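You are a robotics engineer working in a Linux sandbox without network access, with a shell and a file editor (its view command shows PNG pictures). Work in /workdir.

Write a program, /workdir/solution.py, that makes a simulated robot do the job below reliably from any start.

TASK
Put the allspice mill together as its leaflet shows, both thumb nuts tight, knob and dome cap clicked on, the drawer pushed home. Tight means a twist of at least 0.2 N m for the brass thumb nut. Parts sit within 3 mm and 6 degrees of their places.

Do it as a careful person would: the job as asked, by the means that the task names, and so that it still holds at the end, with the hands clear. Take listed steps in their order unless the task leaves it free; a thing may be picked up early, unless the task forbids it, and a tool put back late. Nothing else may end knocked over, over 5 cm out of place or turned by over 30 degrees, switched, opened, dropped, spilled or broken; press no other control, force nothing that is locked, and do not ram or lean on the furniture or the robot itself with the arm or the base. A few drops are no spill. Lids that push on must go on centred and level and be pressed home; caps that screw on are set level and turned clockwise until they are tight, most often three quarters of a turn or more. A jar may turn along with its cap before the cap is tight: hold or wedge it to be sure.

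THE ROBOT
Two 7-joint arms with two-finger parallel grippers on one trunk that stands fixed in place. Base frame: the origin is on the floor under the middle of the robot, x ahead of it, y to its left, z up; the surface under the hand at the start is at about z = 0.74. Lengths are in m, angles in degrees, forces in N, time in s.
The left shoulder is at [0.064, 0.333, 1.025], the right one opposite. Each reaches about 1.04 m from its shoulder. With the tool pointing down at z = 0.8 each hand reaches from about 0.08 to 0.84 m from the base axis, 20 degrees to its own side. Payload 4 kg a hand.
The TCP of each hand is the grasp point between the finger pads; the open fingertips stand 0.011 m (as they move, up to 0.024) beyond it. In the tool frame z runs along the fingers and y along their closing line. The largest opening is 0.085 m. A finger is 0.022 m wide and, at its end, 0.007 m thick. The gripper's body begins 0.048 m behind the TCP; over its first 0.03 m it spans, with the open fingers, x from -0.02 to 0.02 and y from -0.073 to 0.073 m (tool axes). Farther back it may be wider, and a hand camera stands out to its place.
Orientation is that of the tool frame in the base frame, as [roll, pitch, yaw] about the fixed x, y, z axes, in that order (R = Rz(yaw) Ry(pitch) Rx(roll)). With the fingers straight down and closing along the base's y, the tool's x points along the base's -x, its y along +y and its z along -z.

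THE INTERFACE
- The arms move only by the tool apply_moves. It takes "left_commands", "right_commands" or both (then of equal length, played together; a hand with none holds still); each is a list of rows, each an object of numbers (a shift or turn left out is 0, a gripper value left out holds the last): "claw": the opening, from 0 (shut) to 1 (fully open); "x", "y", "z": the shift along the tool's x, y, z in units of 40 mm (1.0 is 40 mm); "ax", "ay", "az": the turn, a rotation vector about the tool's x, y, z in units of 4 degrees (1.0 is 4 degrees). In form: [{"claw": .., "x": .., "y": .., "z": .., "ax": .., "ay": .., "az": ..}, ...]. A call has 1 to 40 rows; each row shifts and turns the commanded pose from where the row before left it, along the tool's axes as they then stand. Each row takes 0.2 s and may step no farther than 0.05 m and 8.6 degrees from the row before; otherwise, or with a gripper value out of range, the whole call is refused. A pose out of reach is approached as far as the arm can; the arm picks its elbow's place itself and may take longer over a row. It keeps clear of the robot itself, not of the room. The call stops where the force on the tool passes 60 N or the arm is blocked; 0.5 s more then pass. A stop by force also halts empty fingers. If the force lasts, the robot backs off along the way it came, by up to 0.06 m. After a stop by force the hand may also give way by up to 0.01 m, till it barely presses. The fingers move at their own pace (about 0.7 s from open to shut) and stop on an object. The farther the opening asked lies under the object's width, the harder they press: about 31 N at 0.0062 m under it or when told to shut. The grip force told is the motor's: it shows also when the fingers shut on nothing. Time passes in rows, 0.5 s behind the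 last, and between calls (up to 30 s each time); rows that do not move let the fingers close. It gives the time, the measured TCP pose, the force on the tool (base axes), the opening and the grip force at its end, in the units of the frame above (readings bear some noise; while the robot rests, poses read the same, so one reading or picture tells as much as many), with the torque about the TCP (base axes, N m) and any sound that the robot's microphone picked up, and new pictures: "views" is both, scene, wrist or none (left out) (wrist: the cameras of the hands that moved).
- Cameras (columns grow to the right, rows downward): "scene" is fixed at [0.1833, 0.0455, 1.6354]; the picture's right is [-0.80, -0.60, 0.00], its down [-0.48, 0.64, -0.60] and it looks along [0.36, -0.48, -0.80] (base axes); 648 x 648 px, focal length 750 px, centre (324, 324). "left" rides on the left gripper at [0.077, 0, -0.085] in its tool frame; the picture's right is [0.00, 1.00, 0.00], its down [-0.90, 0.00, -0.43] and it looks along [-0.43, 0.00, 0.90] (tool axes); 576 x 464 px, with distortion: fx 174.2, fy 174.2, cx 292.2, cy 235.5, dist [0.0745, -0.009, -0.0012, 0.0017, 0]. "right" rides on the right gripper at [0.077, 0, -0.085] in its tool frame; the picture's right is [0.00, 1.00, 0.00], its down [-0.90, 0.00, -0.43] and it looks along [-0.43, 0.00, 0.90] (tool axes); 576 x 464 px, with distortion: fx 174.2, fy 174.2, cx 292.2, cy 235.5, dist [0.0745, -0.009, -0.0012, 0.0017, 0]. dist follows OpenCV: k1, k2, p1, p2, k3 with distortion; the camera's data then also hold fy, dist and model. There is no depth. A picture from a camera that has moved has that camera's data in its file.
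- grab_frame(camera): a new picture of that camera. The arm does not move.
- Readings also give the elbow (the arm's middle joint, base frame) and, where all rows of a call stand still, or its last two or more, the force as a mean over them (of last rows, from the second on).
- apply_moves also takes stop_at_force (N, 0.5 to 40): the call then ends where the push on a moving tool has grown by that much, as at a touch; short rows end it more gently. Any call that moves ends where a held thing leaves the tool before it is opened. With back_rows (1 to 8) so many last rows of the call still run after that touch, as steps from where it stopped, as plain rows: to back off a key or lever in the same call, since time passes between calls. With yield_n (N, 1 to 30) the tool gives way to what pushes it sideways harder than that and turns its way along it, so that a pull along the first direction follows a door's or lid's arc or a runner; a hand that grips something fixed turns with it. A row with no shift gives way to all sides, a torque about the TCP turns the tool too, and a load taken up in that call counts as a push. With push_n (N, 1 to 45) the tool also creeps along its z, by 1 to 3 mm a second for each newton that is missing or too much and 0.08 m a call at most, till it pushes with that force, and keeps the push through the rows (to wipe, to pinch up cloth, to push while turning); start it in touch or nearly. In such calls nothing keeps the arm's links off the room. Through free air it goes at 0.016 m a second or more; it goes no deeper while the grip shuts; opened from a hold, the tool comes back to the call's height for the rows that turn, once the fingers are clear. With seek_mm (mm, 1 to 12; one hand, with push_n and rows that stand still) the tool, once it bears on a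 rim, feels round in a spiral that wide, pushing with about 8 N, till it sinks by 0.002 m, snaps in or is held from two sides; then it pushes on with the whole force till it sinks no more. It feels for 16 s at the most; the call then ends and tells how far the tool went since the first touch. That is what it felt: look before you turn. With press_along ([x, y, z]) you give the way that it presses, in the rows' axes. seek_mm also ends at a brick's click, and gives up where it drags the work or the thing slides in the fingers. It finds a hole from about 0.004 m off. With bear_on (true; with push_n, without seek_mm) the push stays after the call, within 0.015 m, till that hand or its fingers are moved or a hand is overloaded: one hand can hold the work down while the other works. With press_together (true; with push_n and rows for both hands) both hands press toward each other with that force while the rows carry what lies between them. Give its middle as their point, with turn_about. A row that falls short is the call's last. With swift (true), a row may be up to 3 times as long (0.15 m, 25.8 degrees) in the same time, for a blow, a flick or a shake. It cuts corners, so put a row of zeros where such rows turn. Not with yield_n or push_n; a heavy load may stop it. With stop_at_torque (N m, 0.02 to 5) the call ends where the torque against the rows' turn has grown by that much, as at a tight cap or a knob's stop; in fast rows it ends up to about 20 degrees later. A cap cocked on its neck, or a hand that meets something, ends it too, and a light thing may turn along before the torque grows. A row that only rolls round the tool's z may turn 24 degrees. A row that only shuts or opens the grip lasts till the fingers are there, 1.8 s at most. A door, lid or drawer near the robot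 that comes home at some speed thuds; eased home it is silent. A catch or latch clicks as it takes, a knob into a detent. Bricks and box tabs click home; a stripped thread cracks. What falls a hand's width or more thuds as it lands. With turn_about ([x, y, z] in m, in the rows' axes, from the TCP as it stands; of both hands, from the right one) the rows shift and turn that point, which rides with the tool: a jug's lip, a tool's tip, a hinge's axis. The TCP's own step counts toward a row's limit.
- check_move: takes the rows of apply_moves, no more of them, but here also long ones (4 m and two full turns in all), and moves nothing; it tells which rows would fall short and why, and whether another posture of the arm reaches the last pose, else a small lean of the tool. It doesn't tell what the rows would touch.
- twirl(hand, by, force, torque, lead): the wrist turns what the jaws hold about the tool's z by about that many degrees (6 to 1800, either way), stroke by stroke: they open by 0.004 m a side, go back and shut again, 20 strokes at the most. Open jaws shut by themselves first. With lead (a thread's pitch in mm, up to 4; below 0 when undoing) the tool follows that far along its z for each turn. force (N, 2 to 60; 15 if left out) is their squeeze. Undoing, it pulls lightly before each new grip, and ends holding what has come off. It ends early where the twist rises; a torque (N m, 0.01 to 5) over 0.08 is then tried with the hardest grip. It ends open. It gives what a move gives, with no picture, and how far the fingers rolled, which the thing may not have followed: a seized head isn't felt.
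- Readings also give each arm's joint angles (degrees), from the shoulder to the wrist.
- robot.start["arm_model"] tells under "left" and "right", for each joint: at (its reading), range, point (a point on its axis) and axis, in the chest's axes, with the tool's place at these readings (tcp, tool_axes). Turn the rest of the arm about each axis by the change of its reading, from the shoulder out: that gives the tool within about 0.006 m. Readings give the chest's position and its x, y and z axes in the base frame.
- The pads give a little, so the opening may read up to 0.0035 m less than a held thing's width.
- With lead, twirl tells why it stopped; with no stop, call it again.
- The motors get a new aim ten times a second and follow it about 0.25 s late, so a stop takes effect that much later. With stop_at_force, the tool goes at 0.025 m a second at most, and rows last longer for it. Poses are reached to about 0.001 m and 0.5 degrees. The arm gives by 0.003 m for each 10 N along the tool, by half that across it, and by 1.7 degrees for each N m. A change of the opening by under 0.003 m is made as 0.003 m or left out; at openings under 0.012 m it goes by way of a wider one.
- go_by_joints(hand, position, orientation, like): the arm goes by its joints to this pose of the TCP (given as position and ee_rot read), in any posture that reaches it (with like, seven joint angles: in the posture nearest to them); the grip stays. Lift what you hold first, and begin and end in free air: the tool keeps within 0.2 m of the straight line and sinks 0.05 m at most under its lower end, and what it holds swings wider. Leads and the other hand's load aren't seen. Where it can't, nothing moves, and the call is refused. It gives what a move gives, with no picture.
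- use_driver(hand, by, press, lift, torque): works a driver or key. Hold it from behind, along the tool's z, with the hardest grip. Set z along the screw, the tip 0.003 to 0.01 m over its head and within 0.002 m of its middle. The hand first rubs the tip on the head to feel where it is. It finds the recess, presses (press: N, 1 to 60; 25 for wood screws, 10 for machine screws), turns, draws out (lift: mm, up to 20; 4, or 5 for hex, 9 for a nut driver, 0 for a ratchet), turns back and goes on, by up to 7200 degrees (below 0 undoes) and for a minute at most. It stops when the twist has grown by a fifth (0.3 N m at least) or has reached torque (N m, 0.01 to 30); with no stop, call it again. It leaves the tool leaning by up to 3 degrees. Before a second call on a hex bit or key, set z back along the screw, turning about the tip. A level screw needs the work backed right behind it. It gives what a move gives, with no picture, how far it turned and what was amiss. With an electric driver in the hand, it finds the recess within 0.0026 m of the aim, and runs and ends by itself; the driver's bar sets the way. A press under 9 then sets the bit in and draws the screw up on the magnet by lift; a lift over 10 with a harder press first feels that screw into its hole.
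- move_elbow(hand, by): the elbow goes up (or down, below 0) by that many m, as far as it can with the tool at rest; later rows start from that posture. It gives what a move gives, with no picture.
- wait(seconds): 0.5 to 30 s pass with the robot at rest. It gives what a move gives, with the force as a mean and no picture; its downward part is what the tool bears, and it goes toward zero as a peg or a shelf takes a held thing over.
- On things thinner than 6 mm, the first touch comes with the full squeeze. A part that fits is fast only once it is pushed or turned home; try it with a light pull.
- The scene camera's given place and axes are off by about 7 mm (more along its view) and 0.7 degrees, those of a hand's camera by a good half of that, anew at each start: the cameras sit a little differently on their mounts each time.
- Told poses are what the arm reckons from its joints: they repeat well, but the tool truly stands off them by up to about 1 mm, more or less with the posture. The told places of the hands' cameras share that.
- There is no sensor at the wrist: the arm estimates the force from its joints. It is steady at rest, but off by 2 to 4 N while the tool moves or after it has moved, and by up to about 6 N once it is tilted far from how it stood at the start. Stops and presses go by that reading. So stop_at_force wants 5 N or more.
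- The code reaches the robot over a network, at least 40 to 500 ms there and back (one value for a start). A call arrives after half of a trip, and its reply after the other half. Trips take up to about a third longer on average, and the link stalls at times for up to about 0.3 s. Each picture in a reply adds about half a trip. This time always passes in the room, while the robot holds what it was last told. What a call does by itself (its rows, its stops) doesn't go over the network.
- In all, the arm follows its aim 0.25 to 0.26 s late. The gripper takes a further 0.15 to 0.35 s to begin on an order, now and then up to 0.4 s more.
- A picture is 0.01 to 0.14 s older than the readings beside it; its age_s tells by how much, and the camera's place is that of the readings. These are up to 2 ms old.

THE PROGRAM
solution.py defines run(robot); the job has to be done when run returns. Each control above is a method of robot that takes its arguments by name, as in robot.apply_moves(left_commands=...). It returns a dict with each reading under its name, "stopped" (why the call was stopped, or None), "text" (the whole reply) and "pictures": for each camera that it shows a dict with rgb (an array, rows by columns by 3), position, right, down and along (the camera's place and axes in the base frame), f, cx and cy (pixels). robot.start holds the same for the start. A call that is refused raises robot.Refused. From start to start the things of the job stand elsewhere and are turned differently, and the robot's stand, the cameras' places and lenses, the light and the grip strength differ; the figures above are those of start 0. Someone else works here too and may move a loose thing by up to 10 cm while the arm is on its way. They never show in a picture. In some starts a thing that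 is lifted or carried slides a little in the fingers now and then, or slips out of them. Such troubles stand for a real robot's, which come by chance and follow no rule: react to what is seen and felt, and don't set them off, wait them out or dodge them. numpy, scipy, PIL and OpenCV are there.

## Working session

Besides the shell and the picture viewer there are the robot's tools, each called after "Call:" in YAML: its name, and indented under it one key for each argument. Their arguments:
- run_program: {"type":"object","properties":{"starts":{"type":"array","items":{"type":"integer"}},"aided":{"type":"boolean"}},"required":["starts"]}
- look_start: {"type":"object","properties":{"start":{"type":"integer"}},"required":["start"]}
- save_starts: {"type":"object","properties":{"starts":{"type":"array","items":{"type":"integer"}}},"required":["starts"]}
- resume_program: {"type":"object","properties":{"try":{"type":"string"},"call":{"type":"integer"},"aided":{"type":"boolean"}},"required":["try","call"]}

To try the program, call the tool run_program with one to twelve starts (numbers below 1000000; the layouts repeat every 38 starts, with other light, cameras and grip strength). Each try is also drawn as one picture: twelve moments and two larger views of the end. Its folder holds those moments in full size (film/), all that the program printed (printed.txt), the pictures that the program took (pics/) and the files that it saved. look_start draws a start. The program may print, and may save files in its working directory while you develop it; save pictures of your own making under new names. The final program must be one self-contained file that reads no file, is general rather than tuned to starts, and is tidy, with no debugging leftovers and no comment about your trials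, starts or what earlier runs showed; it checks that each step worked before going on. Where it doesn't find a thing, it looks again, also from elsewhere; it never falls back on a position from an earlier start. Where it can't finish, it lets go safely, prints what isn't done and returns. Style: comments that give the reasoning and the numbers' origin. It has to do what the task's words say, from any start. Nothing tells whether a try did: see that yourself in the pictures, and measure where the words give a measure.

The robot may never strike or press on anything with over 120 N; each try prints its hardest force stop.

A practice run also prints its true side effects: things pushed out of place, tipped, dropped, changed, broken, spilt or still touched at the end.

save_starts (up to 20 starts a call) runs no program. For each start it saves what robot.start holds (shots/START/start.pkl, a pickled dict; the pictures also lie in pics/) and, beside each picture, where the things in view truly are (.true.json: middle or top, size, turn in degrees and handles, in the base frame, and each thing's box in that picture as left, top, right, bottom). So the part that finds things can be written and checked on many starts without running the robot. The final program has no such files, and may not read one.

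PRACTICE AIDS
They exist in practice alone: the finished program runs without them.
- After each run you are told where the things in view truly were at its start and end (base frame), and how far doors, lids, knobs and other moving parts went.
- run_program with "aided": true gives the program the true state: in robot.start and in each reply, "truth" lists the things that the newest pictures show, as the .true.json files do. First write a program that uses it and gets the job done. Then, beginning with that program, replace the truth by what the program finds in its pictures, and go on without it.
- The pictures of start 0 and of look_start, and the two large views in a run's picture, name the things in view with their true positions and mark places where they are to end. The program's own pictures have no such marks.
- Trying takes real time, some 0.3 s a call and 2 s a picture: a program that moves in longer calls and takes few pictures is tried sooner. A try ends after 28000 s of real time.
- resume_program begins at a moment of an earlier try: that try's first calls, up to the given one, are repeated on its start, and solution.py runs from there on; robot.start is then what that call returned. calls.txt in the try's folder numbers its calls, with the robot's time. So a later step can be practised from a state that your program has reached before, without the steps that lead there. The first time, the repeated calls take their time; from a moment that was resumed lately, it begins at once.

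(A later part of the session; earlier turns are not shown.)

```bash
cd /workdir; cat src/k_job.py
```

```text
# ---------------------------------------------------------------------------
# The job
# ---------------------------------------------------------------------------

# The leaflet's steps. place: of the part's foot in the box's frame; period: the turn after which it fits again;
# rims: how far before its place it has to pass a rim, a pin or a stud; slack: how near it must get by a gentle push;
# on: the part that shows where it has to go; way: in which it goes in; sight: how far before the first rim the hand
# stops to look, so that the camera sees past the held part.
Step = collections.namedtuple('Step', 'name place period rims slack on way sight', defaults=(1.5, None, (0, 0, -1), 25))
STEPS = (
    Step('burr', (0, 0, 68), 180, (7,)),
    Step('spindle', (0, 0, 57), 15, (31, 11)),
    Step('hopper', (0, 0, 68), 15, (107, 7), 3),
    Step('bridge', (0, 0, 114), 180, (61, 19), 2),
    Step('nut', (POST, 0, 128), 15, (5,), 3),
    Step('nut', (-POST, 0, 128), 15, (5,), 3),
    Step('bush', (0, 0, 114), 15, (61, 8), 2, 'bridge'),
    Step('ring', (0, 0, 134), 15, (41,), 2, 'bush'),
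    Step('crank', (0, 0, 149.7), 360, (25,), 2, 'ring'),
    Step('knob', (PIN, 0, 154.5), 15, (14,), 5, 'crank'),  # before the cap, which pressing the knob would lever off
    Step('cap', (0, 0, 164), 15, (11,), 5, 'crank'),
    Step('drawer', (0, -78, 12.7), 360, (45, 34), 5, None, (0, 1, 0), 3),  # as far as the fingers can take it
)
PLACES = {step.name: np.array(step.place) for step in STEPS}
THREAD = 6  # a nut drops onto its stud this far above the bridge; the pitch is 1 mm, so it takes as many turns
TIGHT = 0.3  # N m: the 0.2 asked for, and the 0.1 by which the arm's sense of torque wavers
SAG = 5  # degrees by which the crank hangs on its square until the cap holds it level
SQUARE = Grip(5.8, 94)  # on the spindle's square, just above the ring
DRAWER_HOME = flat(0, -31, 12)
DRAWER_KNOB = flat(0, -43.3, 22)  # the middle of its ball, of 9 mm radius, in the drawer's frame


def box_room(poses, points):
    """How near the box's square base comes to the points in any of these poses."""
    return min(np.abs(apply(inv(T), points)[:, :2]).max(axis=1).min(initial=np.inf) for T in poses) - 70


def dragged(B, handle, shift):
    """The box's poses as it is dragged by a point on its x axis. It trails, its friction acting 66 mm from its middle."""
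    way, steps = [B], int(norm(shift) / 10) + 1
    for _ in range(steps):
        turn = np.degrees(shift / steps @ way[-1][:2, 1] * handle / (handle ** 2 + 66 ** 2))
        way.append(moved(way[-1] @ flat(handle, yaw=turn) @ flat(-handle), (*shift / steps, 0)))
    return way


class Job(Handling):
    def __init__(self, robot):
        super().__init__(Hand(robot))
        self.mill_rims = np.vstack([Part('box', flat()).points] + [Part(s.name, flat(*s.place)).points for s in STEPS[:-1]])

    def seats(self, step):
        return [self.box.T @ flat(*step.place, yaw) for yaw in range(0, 360, step.period)]

    def seat_cost(self, step, tool, points, B=None):
        """The cost of setting a part into its place with the tool at this pose."""
        B, width = self.box.T if B is None else B, GRIPS[step.name].width + GAP
        start = moved(tool, -(step.rims[0] + step.sight) * B[:3, :3] @ step.way)
        if step.name == 'drawer':
            return sum(self.hand.strain(T, 40) + crowding(T, width, points) for T in (start, tool))
        return max(self.hand.strain(start), self.hand.strain(tool)) + crowding(tool, width, points)

    # --- The box's place

    def workable(self, B, margin=0):
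        """Whether the upright hand reaches all over a box that stands at B, with room in front for the drawer."""
        tops = [(0, 0, 245), (POST, 0, 215), (-POST, 0, 215), (PIN, 0, 215)]  # the tool's highest working places
        if min(self.hand.spare(tool_pose(place, 0)) for place in apply(B, tops)) < margin:
            return False
        x, y, _ = apply(inv(B), self.clutter).T
        if np.any((np.abs(x) < 42 + margin) & (-185 - margin < y) & (y < -70)):
            return False
        step, points = STEPS[-1], np.vstack([self.clutter, apply(B, self.mill_rims)])
        tools = (B @ flat(*step.place) @ grip_pose(GRIPS['drawer'], yaw, tilt) for tilt in (0, -20, -30) for yaw in (90, 270))
        return any(self.seat_cost(step, tool, points, B) < 2 - margin / 10 for tool in tools)

    def box_way(self, handle):
        """The easiest drag that brings the box to a workable place, and the loose parts that are in its way."""
        B, room = self.box.T, 15 if handle else 5  # dragged by a post, it turns by a less sure amount
        light = [p for p in self.loose if p.T[2, 3] < self.table + 2]
        fixed, best = self.obstacles(self.box, *light), (np.inf, [], [])
        fixed = fixed[norm(fixed[:, :2] - B[:2, 3]) < 400]
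        for shift in sorted(grid((250, 10), (250, 10)), key=norm):
            if norm(shift) > best[0]:
                break
            way = dragged(B, handle, shift)
            if box_room(way, fixed) > min(room, box_room([B], fixed) - 3) and self.workable(way[-1], 10):
                crowd = [p for p in light if box_room(way, p.points) < room or box_room(way[-1:], p.points) < room + 7]
                best = min(best, (norm(shift) + 40 * len(crowd), way, crowd), key=lambda b: b[0])
        return best[1:]

    def set_aside(self, part, way):
        """Move a loose part to an open place off the box's way."""
        swept = np.vstack([apply(B, np.insert(grid((80, 16), (80, 16)), 2, 0, axis=1)) for B in way])
        T = flat(*self.open_places(part, swept)[0], self.table, yaw_of(part.T))
        self.take(part, [T], self.hand.strain)
        part.home = T
        self.put_back()

    def shift_box(self):
        """Drag the box to where it can be worked on: by its collar, or by a post if the collar is out of reach."""
        hand, box = self.hand, self.box
        for _ in range(3):
            if self.workable(box.T):
                return
            handle, box.grip = 0, GRIPS['box']
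            if hand.spare(tool_pose(apply(box.T, (0, 0, 90 + HOVER)), 0)) < 0:
                handle = min(around(POST), key=lambda x: norm(apply(box.T, (x, 0, 0)) - hand.shoulder))
                box.grip = Grip(11.5, 90, at=(handle, 0))
            way, crowd = self.box_way(handle)
            if not way:
                return
            for part in crowd:
                self.set_aside(part, way)
            shift = apply(way[-1], (handle, 0, 0)) - apply(way[0], (handle, 0, 0))
            self.take(box, [moved(way[0], shift)], lambda tool: hand.strain(tool, HOVER) + crowding(tool, 60, self.clutter))
            self.held, gripped = None, hand.T
            if apart(box.T, way[0]) < 5:
                hand.go(moved(gripped, shift), 5, stop_at_force=30)  # it slides at about 11 N
                box.T = dragged(box.T, handle, (hand.T - gripped)[:2, 3])[-1]
            self.let_go(box.grip.width)
            views = self.look_round(apply(box.T, (0, 0, 185)), 10)
            box.T, merit = fit_upright(best_outlines(views, box.shape, box.T), box.T, 25, 20)
            if merit < LOOKS['box'].least:
                raise Astray("the box isn't where it was dragged to")

    # --- Looking at the mill

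    def fitted(self, name):
        """The part of this name that was set in last."""
        return next(p for p in reversed(self.placed) if p.name == name)

    def outlines(self, part, views):
        """A part's outlines on the mill, less what the other parts hide."""
        others = [(p.shape, p.T) for p in (self.box, *self.placed) if p is not part]
        return [Outline(view, part.shape, part.T, others + ([(self.held.shape, view.tool @ self.hold)] if self.held else []))
                for view in views]

    def measure_box(self, view):
        """Measure the box anew from the posture in which the arm is about to work, so that the arm's errors cancel."""
        B, merit = fit_upright(self.outlines(self.box, [view]), self.box.T, 5, 2)
        if merit > 0.45:
            self.shift_mill(B)
        return merit

    def measure_part(self, part, views):
        """Measure a part on the mill, as all have some play. One picture can't tell a height from a shift; several can."""
        depth = 4 * (len(views) > 1)
        if part.name == 'crank':
            T, merit = fit(self.outlines(part, views), part.T, (1, 1, 0.3, 0.3, 0.3 + depth, 4), (2, 2, 0, 0, depth, 8))
        else:
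            T, merit = fit(self.outlines(part, views), part.T, (3, 3, depth, 0, 0, 0), (2, 2, 2 * depth, 0, 0, 0))
        if merit > 0.3:
            part.T = T
        return merit

    def check(self, part):
        """See that a part is on the mill where it belongs; if in doubt, from three more sides."""
        view = self.hand.view()
        self.measure_box(view)
        if part.name == 'nut':  # a nut may shift the bridge, which the bush has to meet
            self.measure_part(self.fitted('bridge'), [view])
        place = part.T
        if self.measure_part(part, [view]) < 0.3 or apart(place, part.T) > 3:
            part.T = place
            if self.measure_part(part, self.look_round(place[:3, 3] + (part.shape.height + 75) * UP, 20)) < 0.2:
                self.miss(part)

    def miss(self, part):
        self.placed.remove(part)
        self.loose.append(part)
        part.lost = True
        raise Trouble(f"the {part.name} didn't stay in its place")

    def seat_offset(self, step):
        """How far the pin or hole that a part has to meet stands off its place."""
        if step.on is None:
            return np.zeros(3)
        part = self.fitted(step.on)
        point = (PIN, 0, 14) if step.name == 'knob' else (0, 0, 7)
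        return (apply(part.T, point) - apply(self.box.T, PLACES[step.on] + point)) * (1, 1, step.name == 'knob')

    # --- Setting a part in

    def aim(self, step):
        """Bring the held part before its place, and measure both there. Gives the place."""
        hand, points = self.hand, self.obstacles(self.held)
        for _ in range(3):
            tools = [T @ inv(self.hold) for T in self.seats(step)]
            index = np.argmin([self.seat_cost(step, T, points) + abs(hand.yaw_at(T) - hand.yaw) / 900 for T in tools])
            before = moved(tools[index], -(step.rims[0] + step.sight) * self.box.T[:3, :3] @ step.way)
            sides = []
            if step.name == 'knob':  # its pin's place depends on the crank's sag
                axis, side = flat(*(before @ self.hold)[:3, 3]), np.sign(hand.middle_yaw(before) - hand.yaw_at(before))
                sides = [self.look_from(axis @ flat(yaw=side * turn) @ inv(axis) @ before) for turn in (110, 55)]
            self.travel(before)
            view = hand.view()
            self.measure_hold(view)
            if self.measure_box(view) < 0.25 and step.name != 'drawer':
                raise Astray("the box isn't where it was")
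            if step.on == 'crank':
                self.measure_part(self.fitted('crank'), [*sides, view])
                self.measure_part(self.fitted('crank'), [view])
            seat = moved(self.seats(step)[index], self.seat_offset(step))
            change = inv(tools[index]) @ seat @ inv(self.hold)
            if norm(change[:3, 3]) < 15 and norm(turn_of(change)) < 5:
                break
        return seat

    def set_in(self, step):
        hand = self.hand
        for seek in (3, 4, 5):
            seat, way = self.aim(step), self.box.T[:3, :3] @ step.way
            if step.name == 'knob':  # the crank yields by 1 mm a newton, so a miss shows as a push rather than a stop
                idle = hand.force[2]
                inside = self.sink(seat, step.rims, step.slack, 0) and hand.force[2] - idle < 8
            else:
                inside = self.sink(seat, step.rims, step.slack, seek, way) or self.turn_in(step, seat)
            if inside:
                return seat
            hand.go(moved(hand.T, -((hand.T @ self.hold - seat)[:3, 3] @ way + step.rims[0] + 3) * way), 10)
        raise Trouble(f"the {step.name} doesn't go into its place")

    def turn_in(self, step, seat):
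        """Turn a keyed part to and fro under a light push, so that it drops into its slots or onto its square."""
        hand, sweep = self.hand, dict(burr=12, crank=24).get(step.name)
        if not sweep or (hand.T @ self.hold - seat)[2, 3] > 16:
            return False
        for turn in (*[sweep / 4] * 4, *[-sweep / 4] * 8):
            axis = flat(*(hand.T @ self.hold)[:3, 3])
            poses = [axis @ flat(yaw=turn * k / 4) @ inv(axis) @ hand.T for k in (1, 2, 3, 4)]
            hand.follow(poses, push_n=5, press_along=(-hand.T[2, :3]).tolist())
            self.check_hold()
            if (hand.T @ self.hold - seat)[2, 3] < 4:
                break
        height = (hand.T @ self.hold - seat)[2, 3]
        hand.follow(between(hand.T, moved(seat @ inv(self.hold), (height + (height > 4)) * UP), turn_step=3))
        return height < 4 and self.sink(seat, (0,), step.slack)

    def snap(self, part, forces):
        """Push the knob or the cap down its pin until it clicks."""
        hand = self.hand
        for force in forces:
            if not part.clicked:
                hand.heard = ''
                hand.go(moved(hand.T, -10 * UP), 1.5, stop_at_force=force)
                part.clicked = 'snap' in hand.heard

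    def place(self, step):
        hand = self.hand
        if self.lacks(step.name) and not any(p.name == step.name and p.lost for p in self.loose):
            self.loose.append(Part(step.name, flat()))
            self.loose[-1].lost = True
        part = min((p for p in self.loose if p.name == step.name), key=lambda p: (not p.lost, apart(p.T, self.seats(step)[0])))
        points = self.obstacles(part)
        self.take(part, self.seats(step), lambda tool: self.seat_cost(step, tool, points))
        hand.heard = ''
        part.T = self.set_in(step)
        self.loose.remove(part)
        self.placed.append(part)
        self.held, part.clicked = None, 'snap' in hand.heard
        if step.name == 'bridge':  # the crank's weight will lean the spindle to +x, so use up the play the other way
            hand.go(moved(part.T @ inv(self.hold), -1.2 * self.box.T[:3, 0]))
        if step.name in ('knob', 'cap'):
            self.snap(part, (15, 22))
            # Pressing has shoved the crank and the spindle aside: draw them back.
            off = (part.T - hand.T @ self.hold)[:3, 3]
            hand.go(moved(hand.T, (*off[:2], 3 if step.name == 'knob' else 1)), 1.5, stop_at_force=15)
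        self.let_go(part.width, 50 if step.name == 'drawer' else max(step.rims[0], 40))
        if step.name == 'crank':
            part.T = part.T @ pose(turn=(0, SAG, 0))
        if step.name != 'drawer' and not part.clicked:
            self.check(part)

    # --- Making the parts fast

    def upright_tool(self, T, grip, turns, width):
        """Go to just above a grip on a thing that stands at T on the mill, at the best of these turns, and take a picture."""
        hand, points = self.hand, self.clutter
        tool = min((T @ grip_pose(grip, turn, 0) for turn in turns),
                   key=lambda P: hand.strain(P, 40) + crowding(P, width, points) + abs(hand.yaw_at(P) - hand.yaw) / 300)
        on_box = inv(self.box.T) @ tool
        self.travel(moved(tool, 40 * UP), width)
        view = hand.view()
        if self.measure_box(view) < 0.25:
            raise Astray("the box isn't where it was")
        return self.box.T @ on_box, view

    def reach_down(self, tool):
        if not self.lower(tool) and (self.hand.T - tool)[2, 3] > 2:
            self.rise(40)
            raise Trouble('the fingers met something on the mill')

    def screw_down(self, step):
        """Turn a nut in strokes of 270 degrees, until the twist has ended three strokes in a row.

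        A weak grip slips round the nut before the twist ends a stroke, at about 0.012 N m for each newton of it;
        so the strokes also end one and a half turns after the thread's six."""
        hand, nut = self.hand, self.placed[-1]
        seat, opening = flat(*step.place) @ flat(z=-THREAD), nut.width + 8
        tool, _ = self.upright_tool(self.box.T @ seat, nut.grip, range(0, 360, 15), opening)
        self.reach_down(tool)
        middle, stops = hand.middle_yaw(tool), 0
        while stops < 3 and nut.turned < 360 * (THREAD + 1.5):
            if hand.yaw < middle - 60:
                hand.roll(middle + 135)
            hand.go(tool_pose(tool[:3, 3], hand.yaw))
            hand.grip(nut.width - 10)
            start, gripped = hand.yaw, abs(hand.width - nut.width) < 3
            if gripped:
                hand.roll(middle - 135, stop_at_torque=TIGHT)
                nut.turned += start - hand.yaw
                stops = stops + 1 if hand.stopped else 0
            hand.grip(opening)
            if not gripped:
                break
        self.rise(40, look=True)
        views = [hand.view()]
        views.append(self.look_from(tool_pose(hand.T[:3, 3], hand.yaw + 100 * np.sign(middle - hand.yaw))))
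        self.measure_box(views[-1])
        nut.T = self.box.T @ seat
        merit, gap = self.measure_part(nut, views), (inv(self.box.T @ seat) @ nut.T)[2, 3]
        self.measure_part(self.fitted('bridge'), views[-1:])
        if merit < 0.2 or gap > 2:
            nut.turned = 360 * (THREAD - gap - 1)
            raise Trouble("a thumb nut isn't down on the bridge")

    def square_spindle(self, step):
        """Turn the spindle's square to the box's axes, for the crank.

        It is too small and too shiny to be seen, but the pads can feel it: flat between them it is 5.8 mm wide,
        across its corners 8.2 mm. They also draw it flat from a little askew."""
        hand, opening = self.hand, 18
        T = moved(self.box.T @ flat(*PLACES['spindle']), self.seat_offset(step))
        tool, _ = self.upright_tool(T, SQUARE, range(0, 360, 90), opening)
        self.reach_down(tool)
        square = hand.yaw_at(tool)
        side = np.sign(hand.middle_yaw(tool) - square)
        for turn in (0, 30, 60, 15, 45, 75):
            hand.roll(square + side * turn)
            hand.grip(0)
            if flat_on := hand.width < SQUARE.width + 0.9:
                hand.roll(square)
            hand.grip(opening)
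            if flat_on:
                break
        self.rise(40)
        if not flat_on:
            raise Trouble("the spindle's square couldn't be felt")

    def press_on(self):
        """If the knob or the cap slid in the grip before it clicked, press on its top with the shut fingertips."""
        part = self.placed[-1]
        if not part.clicked:
            tool, _ = self.upright_tool(part.T, Grip(0, part.shape.height + 8), range(0, 360, 15), 0)
            self.lower(moved(tool, -8 * UP))
            self.snap(part, (15, 22, 30))
            self.rise(50)
        if not part.clicked:
            raise Trouble(f"the {part.name} doesn't click on")

    def point_crank(self):
        """See that the crank points along the box's x; the fingers swing it there by shutting on its knob."""
        hand, crank, knob, beyond = self.hand, self.fitted('crank'), self.fitted('knob'), 0.0
        crank.T = flat(*crank.T[:3, 3], yaw_of(crank.T))
        for tried in range(4):
            knob.T = crank.T @ flat(PIN, 0, 4.8)
            tool, view = self.upright_tool(self.box.T @ flat(*PLACES['knob']), knob.grip, (0, 180), knob.width + 30)
            self.measure_part(crank, [view])
            off = apply(inv(self.box.T) @ crank.T, (PIN, 0, 0))[1]
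            if abs(off) < 1.5 + tried / 3:
                return
            beyond -= off * (tried > 0)  # it springs back by its play
            self.reach_down(moved(tool, np.clip(beyond, -8, 8) * self.box.T[:3, 1]))
            hand.grip(knob.width - 2)
            self.let_go(knob.width + 10, 40)
        raise Trouble("the crank doesn't stay pointing to the right")

    def push_home(self):
        """Push the drawer's knob with the side of the shut fingers, until the drawer goes no farther."""
        hand, drawer, inward = self.hand, self.placed[-1], self.box.T[:3, 1]
        points, knob = self.obstacles(drawer), self.box.T @ DRAWER_HOME @ DRAWER_KNOB
        # The fingers are 22 mm wide, and meet the ball 9 mm above their tips.
        tools = [knob @ tool_pose((0, 0, 0), yaw, tilt) @ pose((-side * 20, 0, 9 - fingertip(0)))
                 for tilt in GRIPS['drawer'].tilts for yaw, side in ((90, -1), (270, 1))]
        tool = min(tools, key=lambda T: abs(tool_angles(T)[1]) / 20 + abs(hand.yaw_at(T) - hand.yaw) / 180
                   + sum(hand.strain(P, 45) + crowding(P, 0, points) for P in (T, moved(T, -58 * inward))))
        behind, on_box = moved(tool, -58 * inward), inv(self.box.T) @ tool
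        self.travel(moved(behind, 45 * UP), 0, look=False)
        if self.lower(behind):
            self.lower(moved(tool, -3 * inward), 8, inward)  # the box itself slides at 11 N
            hand.go(moved(tool, 8 * inward), 1.5, stop_at_force=8)
        pushed = hand.T
        hand.go(moved(hand.T, -25 * inward))
        self.rise(70, look=True)
        self.measure_box(hand.view())
        short = (self.box.T @ on_box - pushed)[:3, 3] @ inward
        drawer.T = moved(self.box.T @ DRAWER_HOME, -short * inward)
        if short < -5:  # the fingers met nothing
            self.miss(drawer)
        if short > 2.5:
            raise Trouble("the drawer isn't home")

    # --- The order of things

    def attempt(self, action, *arguments):
        """Try something several times, each time with an empty hand, and after a new survey if things have gone astray."""
        astray = False
        for tried in range(10):
            try:
                if self.held:
                    self.put_back()
                if (astray or tried == 6) and action != self.survey:
                    self.survey()
                return action(*arguments)
            except Trouble as trouble:
                astray = isinstance(trouble, Astray)
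                if tried == 9:
                    raise

    def prepare(self):
        """Take the left hand out of the way, find the parts, and make room to work."""
        left = read_pose(self.hand.robot.start, 'left')
        self.hand.robot.apply_moves(left_commands=rows_through(left, between(left, tool_pose((350, 300, 1120), 0))))
        self.attempt(self.survey)
        if any(map(self.lacks, LOOKS)):
            self.attempt(self.survey)
        self.attempt(self.shift_box)

    def do_step(self, number):
        step = STEPS[number]
        if len(self.placed) == number:
            if step.name == 'crank':
                self.square_spindle(step)
            self.place(step)
        if step.name == 'nut':
            self.screw_down(step)
        if step.name in ('knob', 'cap'):
            self.press_on()
        if step.name == 'cap':
            self.point_crank()
        if step.name == 'drawer':
            self.push_home()

    def assemble(self):
        for number in range(len(self.placed), len(STEPS)):
            self.attempt(self.do_step, number)

    def withdraw(self):
        """Set down what is still held, and take the hand up and away from the mill."""
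        hand = self.hand
        if self.held:
            try:
                self.put_back()
            except Trouble:
                pass
        if self.held:  # as low as it goes, right where it is
            hand.go(moved(hand.T, (self.table - hand.T[2, 3]) * UP), 4, stop_at_force=6)
            self.let_go(self.held.width)
        place = (400, hand.shoulder[1], self.table + LOOKOUT + 80)
        self.travel(tool_pose(place, np.clip(hand.yaw, 90, 270)), OPEN, look=False)
```

```bash
cd /workdir; cat src/g_recognise.py src/e_search.py src/b_parts.py
```

```text
# ---------------------------------------------------------------------------
# Telling the parts apart
# ---------------------------------------------------------------------------

TABLE = 740.0  # its stated height; the box's pictures give it more closely

# foot: above the table, where the part is laid out; levels: heights of its clearest edges; period: the turn after
# which it looks the same (0 if round); least: the merit under which a match is taken for something else (lower for
# parts with thin or faint edges); tints: as `tint` gives them, for brass also with the light mirrored in it.
Look = collections.namedtuple('Look', 'foot levels period least tints')
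LOOKS = dict(
    box=Look(0, (67.5,), 180, 0.42, [(-0.70, 0.14, 0.05)]),
    burr=Look(0, (20,), 0, 0.38, [(-0.57, -0.01, 0.03)]),
    spindle=Look(5, (11,), 0, 0.24, [(-0.31, -0.01, 0.07)]),
    hopper=Look(0, (46,), 0, 0.42, [(-0.96, 0.38, -0.30)]),
    bridge=Look(23, (7.7,), 180, 0.55, [(-0.64, -0.17, 0.28)]),
    nut=Look(0, (13.7,), 0, 0.53, [(-0.17, 0.10, -0.58), (0.1, 0.0, -0.3), (0.3, -0.15, 0.05)]),
    bush=Look(0, (20,), 0, 0.43, [(-0.26, 0.12, -0.53), (0.0, 0.0, -0.3)]),
    ring=Look(0, (13.7,), 0, 0.45, [(-0.81, 0.66, 0.10)]),
    crank=Look(0, (4.5, 13.7), 360, 0.34, [(-0.05, -0.09, 0.18)]),
    cap=Look(0, (13.7,), 0, 0.52, [(-1.07, -0.05, 0.13)]),
    knob=Look(0, (20,), 0, 0.55, [(-0.75, 0.16, 0.01)]),
    drawer=Look(0, (39,), 180, 0.40, [(-0.75, 0.15, -0.14)]),
)
TINT_SPREAD = np.array([0.2, 0.06, 0.12])
BORED = 'nut', 'bush', 'ring', 'crank'  # they show a dark hole from above


def hole_mark(views, name, T):
    """How much darker the middle of a part's top is than the rest; a hole gives 0.5 or more."""
    shape = SHAPES[name]
    r, z = (7, 13.7) if name == 'crank' else (0.72 * shape.radius, shape.height + 0.1)
    return contrast(views, shape, T, [(r, 0, z), (-r, 0, z), (0, r, z), (0, -r, z)], [(0, 0, z)])


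def off_tint(name, outlines, T):
    """A cost, 0.4 at most, for how far a thing's colour lies from the part's."""
    return min(0.03 * np.mean(((tint(outlines, T) - LOOKS[name].tints) / TINT_SPREAD) ** 2, axis=1).min(), 0.4)


def recognise(views, name, T, reach=3.0, hidden_by=()):
    """Fit a part near T. Gives how surely it is that part, from its edges, colour and marks, and its pose."""
    shape, look = SHAPES[name], LOOKS[name]
    outlines = best_outlines(views, shape, T, hidden_by)
    T, merit = fit_upright(outlines, T, reach, 4 if look.period else 0)
    if not merit:
        return 0.0, T
    merit -= off_tint(name, outlines, T)
    seen_in = [o.view for o in outlines]
    if name in (*BORED, 'cap', 'knob') and (hole := hole_mark(seen_in, name, T)) is not None:
        merit -= np.clip(0.45 - hole if name in BORED else hole - 0.3, 0, 0.3)
    if name == 'drawer':  # its brass knob is yellower than what lies to either side of it
        knob = contrast(seen_in, shape, T, [(x, -45, 31.5) for x in (-3, 0, 3)], [(x, -45, 31) for x in around(20)], 1)
        merit -= np.clip(0.3 - (knob or 0), 0, 0.3)
    return merit, T


def opening_mark(views, T):
    """How much darker the middle of the box's -y wall is than its sides: over 0.1 at the opening, about 0 at the back."""
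    walls, middle = ([(x, -57.8, z) for x in xs for z in (18, 26)] for xs in ((-48, -38, 38, 48), (-12, 0, 12)))
    mark = contrast(views, SHAPES['box'], T, walls, middle)
    return 0.08 if mark is None else mark


def lug_turn(views, T):
    """The burr's pose, turned to its two small lugs: they are less yellow than the table on either side of them."""
    a, marks = np.radians(np.arange(360)), np.zeros(360)
    tops = np.array([np.c_[r * np.cos(a), r * np.sin(a), 6.2 + 0 * a] for r in (21.5, 22.8)])
    for outline in best_outlines(views, SHAPES['burr'], T, count=6):
        view = outline.view
        uv = view.project(apply(T, tops))
        yellow = (np.log(sample(view.rgb.astype(np.float32), uv) + 25) @ CHANNELS[1]).mean(axis=0)
        yellow = ndimage.uniform_filter1d(yellow, 9, mode='wrap')
        hidden = Shape(cylinder(20.7, 0, 20.5)).hides(tops[0], apply(inv(T), view.camera[:3, 3]))
        hidden = ndimage.maximum_filter1d(hidden | (sample(view.free, uv, cv2.INTER_NEAREST)[0] == 0), 29, mode='wrap')
        left, right = (np.roll(yellow, side) - yellow for side in around(14))  # a lug is 16 degrees wide
        marks += (np.minimum(left, right) + np.abs(left - right) / 4) * ~hidden / outline.scale ** 2
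    return T @ flat(yaw=wrap(np.argmax(ndimage.gaussian_filter1d(marks[:180] + marks[180:], 2, mode='wrap')), 180))


def sightings(plan, name, table):
    """Places in the plan where the part may be, with their merits, the likeliest first."""
    look, found = LOOKS[name], []
    count = 3 if name in ('box', 'hopper', 'bridge', 'drawer') else 10  # little else looks like the large parts
    for _, T in plan.candidates(SHAPES[name], table + look.foot, look.levels, look.period, count):
        found.append(recognise(plan.views, name, T))
        if name == 'drawer':  # its rim looks the same from either end
            found.append(recognise(plan.views, name, T @ flat(0, 20.5, 0, 180), 6))
    return sorted((f for f in found if f[0] >= look.least), key=lambda f: -f[0])


# Turns from upright into the poses in which a part can come to rest. The second is a quarter turn from upright.
RESTS = {name: [(0, 0, 0), (0, -90, 0), (0, 180, 0)] for name in ROUND} | dict(
    spindle=[(0, 0, 0), (0, -95, 0)],  # on its cone's rim and its tip
    hopper=[(0, 0, 0), (0, -90, 0)],  # these three are alike from above and below
    ring=[(0, 0, 0), (0, -90, 0)],
    bridge=[(0, 0, 0)],
    box=[(0, 0, 0)],
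    crank=[(0, 0, 0), (0, -90, 0), (0, 184, 0), (90, 0, 0), (-90, 0, 0)],
    drawer=[(0, 0, 0), (-90, 0, 0), (0, 180, 0), (0, 90, 0), (0, -90, 0)])
LONG = 'spindle', 'bridge', 'crank'  # they may lie with one end on something


def resting(name, place, floor):
    """Frames at the middle of a part that rests on a floor, 30 degrees apart, with the part's pose and if it can turn."""
    shape = SHAPES[name]
    for turn in RESTS[name]:
        T = pose(turn=turn) @ pose(-shape.middle)
        height = floor - apply(T, shape.points)[:, 2].min()
        turns = name not in ROUND or abs(T[2, 2]) < 0.5
        for yaw in range(0, 360 if turns else 1, 30):
            yield flat(*place, height, yaw), flat(*place, height, yaw) @ T, turns


def locate(views, name, place, floors, reach):
    """Fit a part near a place, in any pose in which it can rest on one of the floors. Gives its merit and pose."""
    shape, found = SHAPES[name], []
    leans = name in LONG and len(floors) > 1
    soft = {id(view): view.but(field=cv2.GaussianBlur(view.field, None, 0.8), free=view.free) for view in views}
    for floor in floors:
        for frame, T, turns in resting(name, place, floor):
            outlines = [o for o in best_outlines(list(soft.values()), shape, T, count=3) if len(o.points) >= 8]
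            if outlines:
                score, x = scan(outlines, T, frame, (reach, reach, 4 * leans, 0, 15 * leans, 15 * turns), 2.0)
                found.append((score, displaced(T, frame, x), displaced(frame, frame, x), turns))
    best = 0.0, flat(*place, floors[0])
    for _, T, frame, turns in sorted(found, key=lambda f: -f[0])[:8]:
        outlines = best_outlines(views, shape, T, count=3)
        spread = (3, 3, 0.5 + 3 * leans, 0, (2 + 4 * leans) * turns, 10 * turns)
        T, merit = fit(outlines, T, spread, (2, 2, 2 * leans, 0, 0, 2 * turns), frame)
        best = max(best, (merit - merit * off_tint(name, outlines, T) if merit else 0, T), key=lambda b: b[0])
    return best


def new_edges(view, earlier, table, known):
    """The view with only those edges that neither an earlier picture from its place nor the known parts explain."""
    ground = np.insert(grid((200, 50), (200, 50)) + view.camera[:2, 3], 2, table, axis=1)
    warp = cv2.findHomography(earlier.project(ground), view.project(ground))[0]
    old = cv2.warpPerspective(norm(earlier.field), warp, view.free.shape[::-1])
    for shape, T in known:
        for u, v in Outline(view, shape, T).draw(T)[0]:
            cv2.circle(old, (round(u), round(v)), 1, 1.0, -1)
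    return view.but(field=view.field * (np.clip(1 - 1.5 * cv2.dilate(old, None), 0, 1) * view.free)[..., None])


def new_things(views, z, radius):
    """The places at which most of the views' edges fall together on the plane z, within this radius."""
    plan = Plan([view.but(rgb=norm(view.field) ** 2) for view in views])
    edges, total = 0, 0.01
    for strength, weight in plan.layers(z):
        edges, total = edges + strength * weight, total + weight
    edges = cv2.GaussianBlur(edges / total, None, 0.7 * radius / CELL)
    j, i = np.nonzero((edges == ndimage.maximum_filter(edges, int(radius) + 1)) & (edges > 0.1 * edges.max()))
    return [plan.origin + CELL * np.array([i[k], j[k]]) for k in np.argsort(-edges[j, i])[:5]]


def stereo_points(a, b, table, known):
    """Points above the table, from two views that were taken side by side at the same height.

    Laid on the table's plane, the two pictures differ only by a shift along the line between the cameras,
    and the shift grows with a point's height."""
    eye, other = a.camera[:3, 3], b.camera[:3, 3]
    frame = flat(eye[0], eye[1], table, np.degrees(np.arctan2(*(other - eye)[1::-1])))
    xs, ys = np.meshgrid(np.arange(-560, 480, CELL), np.arange(-480, 480, CELL))
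    ground = apply(frame, np.dstack([xs, ys, 0 * xs]))
    pictures, free = [], []
    for view in (a, b):
        uv = view.project(ground)
        pictures.append(np.uint8(np.log(sample(view.rgb, uv) + 25.0) * 100 - 320))
        mask = view.free.copy()
        for points in known:  # with 4 pixels around them
            hull = cv2.convexHull(view.project(points).astype(np.int32))
            cv2.polylines(cv2.fillConvexPoly(mask, hull, 0), [hull], True, 0, 9)
        free.append(sample(mask, uv, cv2.INTER_NEAREST) * (apply(inv(view.camera), ground)[..., 2] > 100))
    # 92 cells of shift are a height of about 220 mm.
    matcher = cv2.StereoSGBM_create(-4, 96, 5, P1=300, P2=2400, disp12MaxDiff=1, preFilterCap=31,
                                    uniquenessRatio=15, speckleWindowSize=60, speckleRange=2)
    shift = matcher.compute(*pictures) / 16
    sharp = np.abs(cv2.Scharr(pictures[0], cv2.CV_32F, 1, 0, scale=1 / 32)).max(axis=2) > 4  # more than wood grain
    j, i = np.nonzero((shift > 1) & sharp & (free[0] > 0))
    both = free[1][j, (i - shift[j, i]).astype(int)] > 0
    ground, shift = ground[j[both], i[both]], shift[j[both], i[both]] * CELL
    return ground + (shift / (shift + norm(other - eye)))[:, None] * (eye - ground)


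def relief(views, table, known=()):
    """The tops of all that stands on the table, one point for each 5 mm square; `known` are things to leave out."""
    clouds = [stereo_points(a, b, table, known) for a, b in zip(views, views[1:]) if 60 < apart(a.camera, b.camera) < 130]
    low, high = np.array([*BENCH, (table + 8, table + 240)]).T + [(50, -50, 0), (50, 150, 0)]
    votes = np.zeros(np.int32((high - low) / 5) + 1, np.uint8)
    for points in clouds:
        votes[tuple(np.int32((points[((points > low) & (points < high)).all(axis=1)] - low) / 5).T)] += 1
    # A mismatch is a small patch, or is seen in one pair only: keep the larger ones in which several pairs agree.
    patches, count = ndimage.label(votes, np.ones((3, 3, 3)))
    size, agreed = (np.bincount(patches[votes > n], minlength=count + 1) for n in (0, 1))
    real = (size >= 40) & (agreed >= 3)
    tops = (real[patches] * (np.arange(votes.shape[2]) + 1)).max(axis=2)
    i, j = np.nonzero(tops)
    return low + 5 * np.c_[i + 0.5, j + 0.5, tops[i, j] - 0.5]


# ---------------------------------------------------------------------------
# Finding things on the table
# ---------------------------------------------------------------------------

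CELL = 2.0  # mm; about what a pixel covers from the survey's height
BENCH = (150, 1030), (-950, 110)  # x and y of the table that is searched: what the right arm reaches


class Plan:
    """The pictures laid over each other as a plan of the table, cut at any height.

    Edges that lie at that height fall on each other and stay; all others smear."""

    def __init__(self, views, region=BENCH):
        self.views = views
        self.origin = np.array(region)[:, 0]
        self.size = tuple(int(np.ceil((hi - lo) / CELL / 4)) * 4 for lo, hi in region)
        self.cuts = {}

    def layers(self, z):
        """Each picture as it falls on the plane z, with weights that favour near and steep views."""
        xs, ys = (lo + CELL * (np.arange(0, n, 4) + 1.5) for lo, n in zip(self.origin, self.size))
        points = np.dstack([*np.meshgrid(xs, ys), np.full((len(ys), len(xs)), z)])
        for view in self.views:
            way = view.camera[:3, 3] - points
            weight = (way[..., 2] * 300 / norm(way) ** 2) ** 3 * (way @ view.camera[:3, 2] < -0.3 * norm(way))
            uv, weight = (cv2.resize(a.astype(np.float32), self.size) for a in (view.project(points), weight))
            yield sample(view.rgb, uv), weight * cv2.erode(sample(view.free, uv, cv2.INTER_NEAREST), None)

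    def cut(self, z):
        if z not in self.cuts:
            field, total = 0, 0.01
            for rgb, weight in self.layers(z):
                field, total = field + edge_field(rgb) * weight[..., None], total + weight
            self.cuts[z] = cv2.GaussianBlur(field / total[..., None], None, 0.6)
        return self.cuts[z]

    def candidates(self, shape, foot, levels, period, count):
        """Poses in which the edges that a shape has at these levels match the cuts there."""
        edges = np.vstack([s.edges(np.array([0, 0, 1e4]), 1.0) for s in (*shape.solids, *shape.holes)])
        edges = edges[(shape.on_surface(edges[:, :3])) & (np.abs(edges[:, 5]) < 0.1)]
        layers = [edges[np.abs(edges[:, 2] - level) < 2.5] for level in levels]
        half = int(shape.radius / CELL) + 2
        fields = [cv2.copyMakeBorder(self.cut(foot + level), *[half] * 4, cv2.BORDER_CONSTANT) for level in levels]
        best, yaws = np.full(self.size[::-1], -1, np.float32), np.zeros(self.size[::-1])
        for yaw in np.arange(0, period, 5) if period else [0]:
            score = 0
            for field, layer in zip(fields, layers):
                points, along = apply(flat(yaw=yaw), layer[:, :3]), apply(flat(yaw=yaw), layer[:, 3:])
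                stencil = np.zeros((2 * half + 1, 2 * half + 1, 2), np.float32)
                cells = np.round(points[:, 1::-1] / CELL).astype(int).T + half
                np.add.at(stencil, tuple(cells), np.c_[along[:, 1] ** 2 - along[:, 0] ** 2, -2 * along[:, 0] * along[:, 1]])
                score = score + cv2.matchTemplate(field, stencil / sum(map(len, layers)), cv2.TM_CCORR)
            yaws[score > best] = yaw
            best = np.maximum(best, score)
        found = []
        for _ in range(count):
            _, score, _, (i, j) = cv2.minMaxLoc(best)
            found.append((score, flat(*(self.origin + CELL * np.array([i, j])), foot, yaws[j, i])))
            cv2.circle(best, (i, j), 6, -1, -1)
        return found


def best_outlines(views, shape, T, hidden_by=(), count=4):
    """The shape's outlines in the views that show it largest and most freely."""
    middle = apply(T, (0, 0, shape.height / 2))

    def merit(view):
        way = view.camera[:3, 3] - middle
        u, v = view.project(middle).astype(int)
        inside = way @ view.camera[:3, 2] < -40 and 0 <= v < view.rgb.shape[0] and 0 <= u < view.rgb.shape[1]
        return way[2] / norm(way) ** 2 if inside and view.free[v, u] else 0

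    ranked = sorted(((merit(v), i) for i, v in enumerate(views)), reverse=True)
    outlines = (Outline(views[i], shape, T, hidden_by) for m, i in ranked if m > 0.4 * ranked[0][0])
    return list(itertools.islice((o for o in outlines if o.share > 0.5), count))


def tint(outlines, T):
    """A thing's colour against the table around it: log ratios of brightness, red to green and blue to green."""
    ratios = []
    for outline in outlines:
        view = outline.view
        hull = cv2.convexHull(outline.draw(T)[0].astype(np.float32))
        x, y, w, h = cv2.boundingRect(hull)
        x, y = max(x - 12, 0), max(y - 12, 0)
        window = np.s_[y:y + h + 24, x:x + w + 24]
        rgb, free = view.rgb[window], view.free[window] > 0
        mask = cv2.fillConvexPoly(np.zeros(free.shape, np.uint8), np.round(hull - (x, y)).astype(np.int32), 1)
        inside, outside = cv2.erode(mask, None) > 0, free & (cv2.dilate(mask, None, iterations=3) == 0)
        if inside.any() and outside.any():
            ratios.append(np.log((np.median(rgb[inside], axis=0) + 10) / (np.median(rgb[outside], axis=0) + 10)))
    r, g, b = np.median(ratios, axis=0) if ratios else np.zeros(3)
    return np.array([g, r - g, b - g])


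def contrast(views, shape, T, bright, dark, channel=0):
    """How much brighter a thing is at some of its points than at others, in the views that show them all."""
    points, found = np.array([*bright, *dark], float), []
    for view in views:
        uv = view.project(apply(T, points))[None]
        if sample(view.free, uv, cv2.INTER_NEAREST).all() and not shape.hides(points, apply(inv(T), view.camera[:3, 3])).any():
            level = (np.log(sample(view.rgb, uv)[0] + 25.0) @ CHANNELS.T)[:, channel]
            found.append(level[:len(bright)].mean() - level[len(bright):].mean())
    return float(np.median(found)) if found else None


# ---------------------------------------------------------------------------
# The mill's parts, as measured in the hand camera's pictures. z = 0 is a part's foot.
# ---------------------------------------------------------------------------

def around(half):
    return -half, half


POST = 52  # the two posts stand this far from the middle, along the box's x; the drawer side is its -y
PIN = 72  # from the crank's square hole to the pin for the knob, along the crank's x

SHAPES = dict(
    box=Shape(Block(around(69.5), around(69.5), (0, 10)),
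              Block(around(59.5), around(57.7), (10, 53.7)),
              Block(around(65.9), around(62.9), (53.7, 67.5)),
              cylinder(24.2, 67.5, 74.4),
              *[cylinder(5.7, 67.5, 113.9, x) for x in around(POST)],
              *[cylinder(2.8, 113.9, 132.2, x) for x in around(POST)],
              holes=[cylinder(21, 67.5, 76), Block(around(30), around(3.2), (67.5, 76)),
                     *[cylinder(2.8, 56, 67.5, 0, y) for y in (-10.2, 0, 10.2)],
                     Block(around(26.9), (-57.7, 30), (10, 53))]),
    burr=Shape(cylinder(19.7, 0, 20), Block(around(24), around(3), (0, 6.2)), holes=[Lathe((14, 0), (16.6, 20))]),
    spindle=Shape(cylinder(2.5, 0, 11), Lathe((12.4, 11), (5.6, 33)), cylinder(3.9, 33, 92),
                  Block(around(2.9), around(2.9), (92, 106)), cylinder(2.55, 106, 118)),
    hopper=Shape(cylinder(28.1, 0, 46.1), holes=[cylinder(26, 0, 46.1)]),
    bridge=Shape(Block(around(65.9), around(12), (0, 7.7)),
                 holes=[cylinder(6.5, 0, 7.7), *[cylinder(3.5, 0, 7.7, x) for x in around(POST)]]),
    nut=Shape(cylinder(8, 0, 4.5), cylinder(12.9, 4.5, 13.8), holes=[cylinder(3.2, 0, 13.8)]),
    bush=Shape(cylinder(5.8, 0, 7.6), cylinder(9.3, 7.6, 19.4), holes=[cylinder(4.35, 0, 19.4)]),
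    ring=Shape(cylinder(16.9, 0.5, 13.6), holes=[cylinder(4.4, 0, 13.6)]),
    crank=Shape(Block(around(9.75), around(9.75), (0, 13.6)), Block((9.75, 73.5), around(7.5), (0, 4.5)),
                cylinder(7.5, 0, 4.5, 73.5), cylinder(2.45, 4.5, 19, PIN),
                holes=[Block(around(3.25), around(3.25), (0, 13.6))]),
    cap=Shape(Lathe((8.6, 0), (8.7, 12), (6.7, 16.7), (0.5, 17.8))),
    knob=Shape(Lathe((8.4, 0), (11.3, 5.7), (12, 11.7), (12.4, 17.7), (11.9, 22.7), (10.4, 26.2), (0.5, 27.8))),
    drawer=Shape(Block(around(25.8), (-27, 54), (0, 39)), Block(around(28.7), (-33.5, -27), (0, 39.5)),
                 Lathe((4.7, 0), (8.1, 7), (9, 11), (8.9, 15), (5.1, 18), (0.5, 18.8), at=pose((0, -33.5, 22), (90, 0, 0))),
                 holes=[Block(around(23), (-27, 51.2), (3.6, 39))]),
)
ROUND = 'burr', 'spindle', 'hopper', 'nut', 'bush', 'ring', 'cap', 'knob'
# The stand's board, in the frame of the bridge as it is laid out above it. The spindle stands on the bridge's +y side.
STAND = Block(around(78), (-23, 77), (-23, -7))
```

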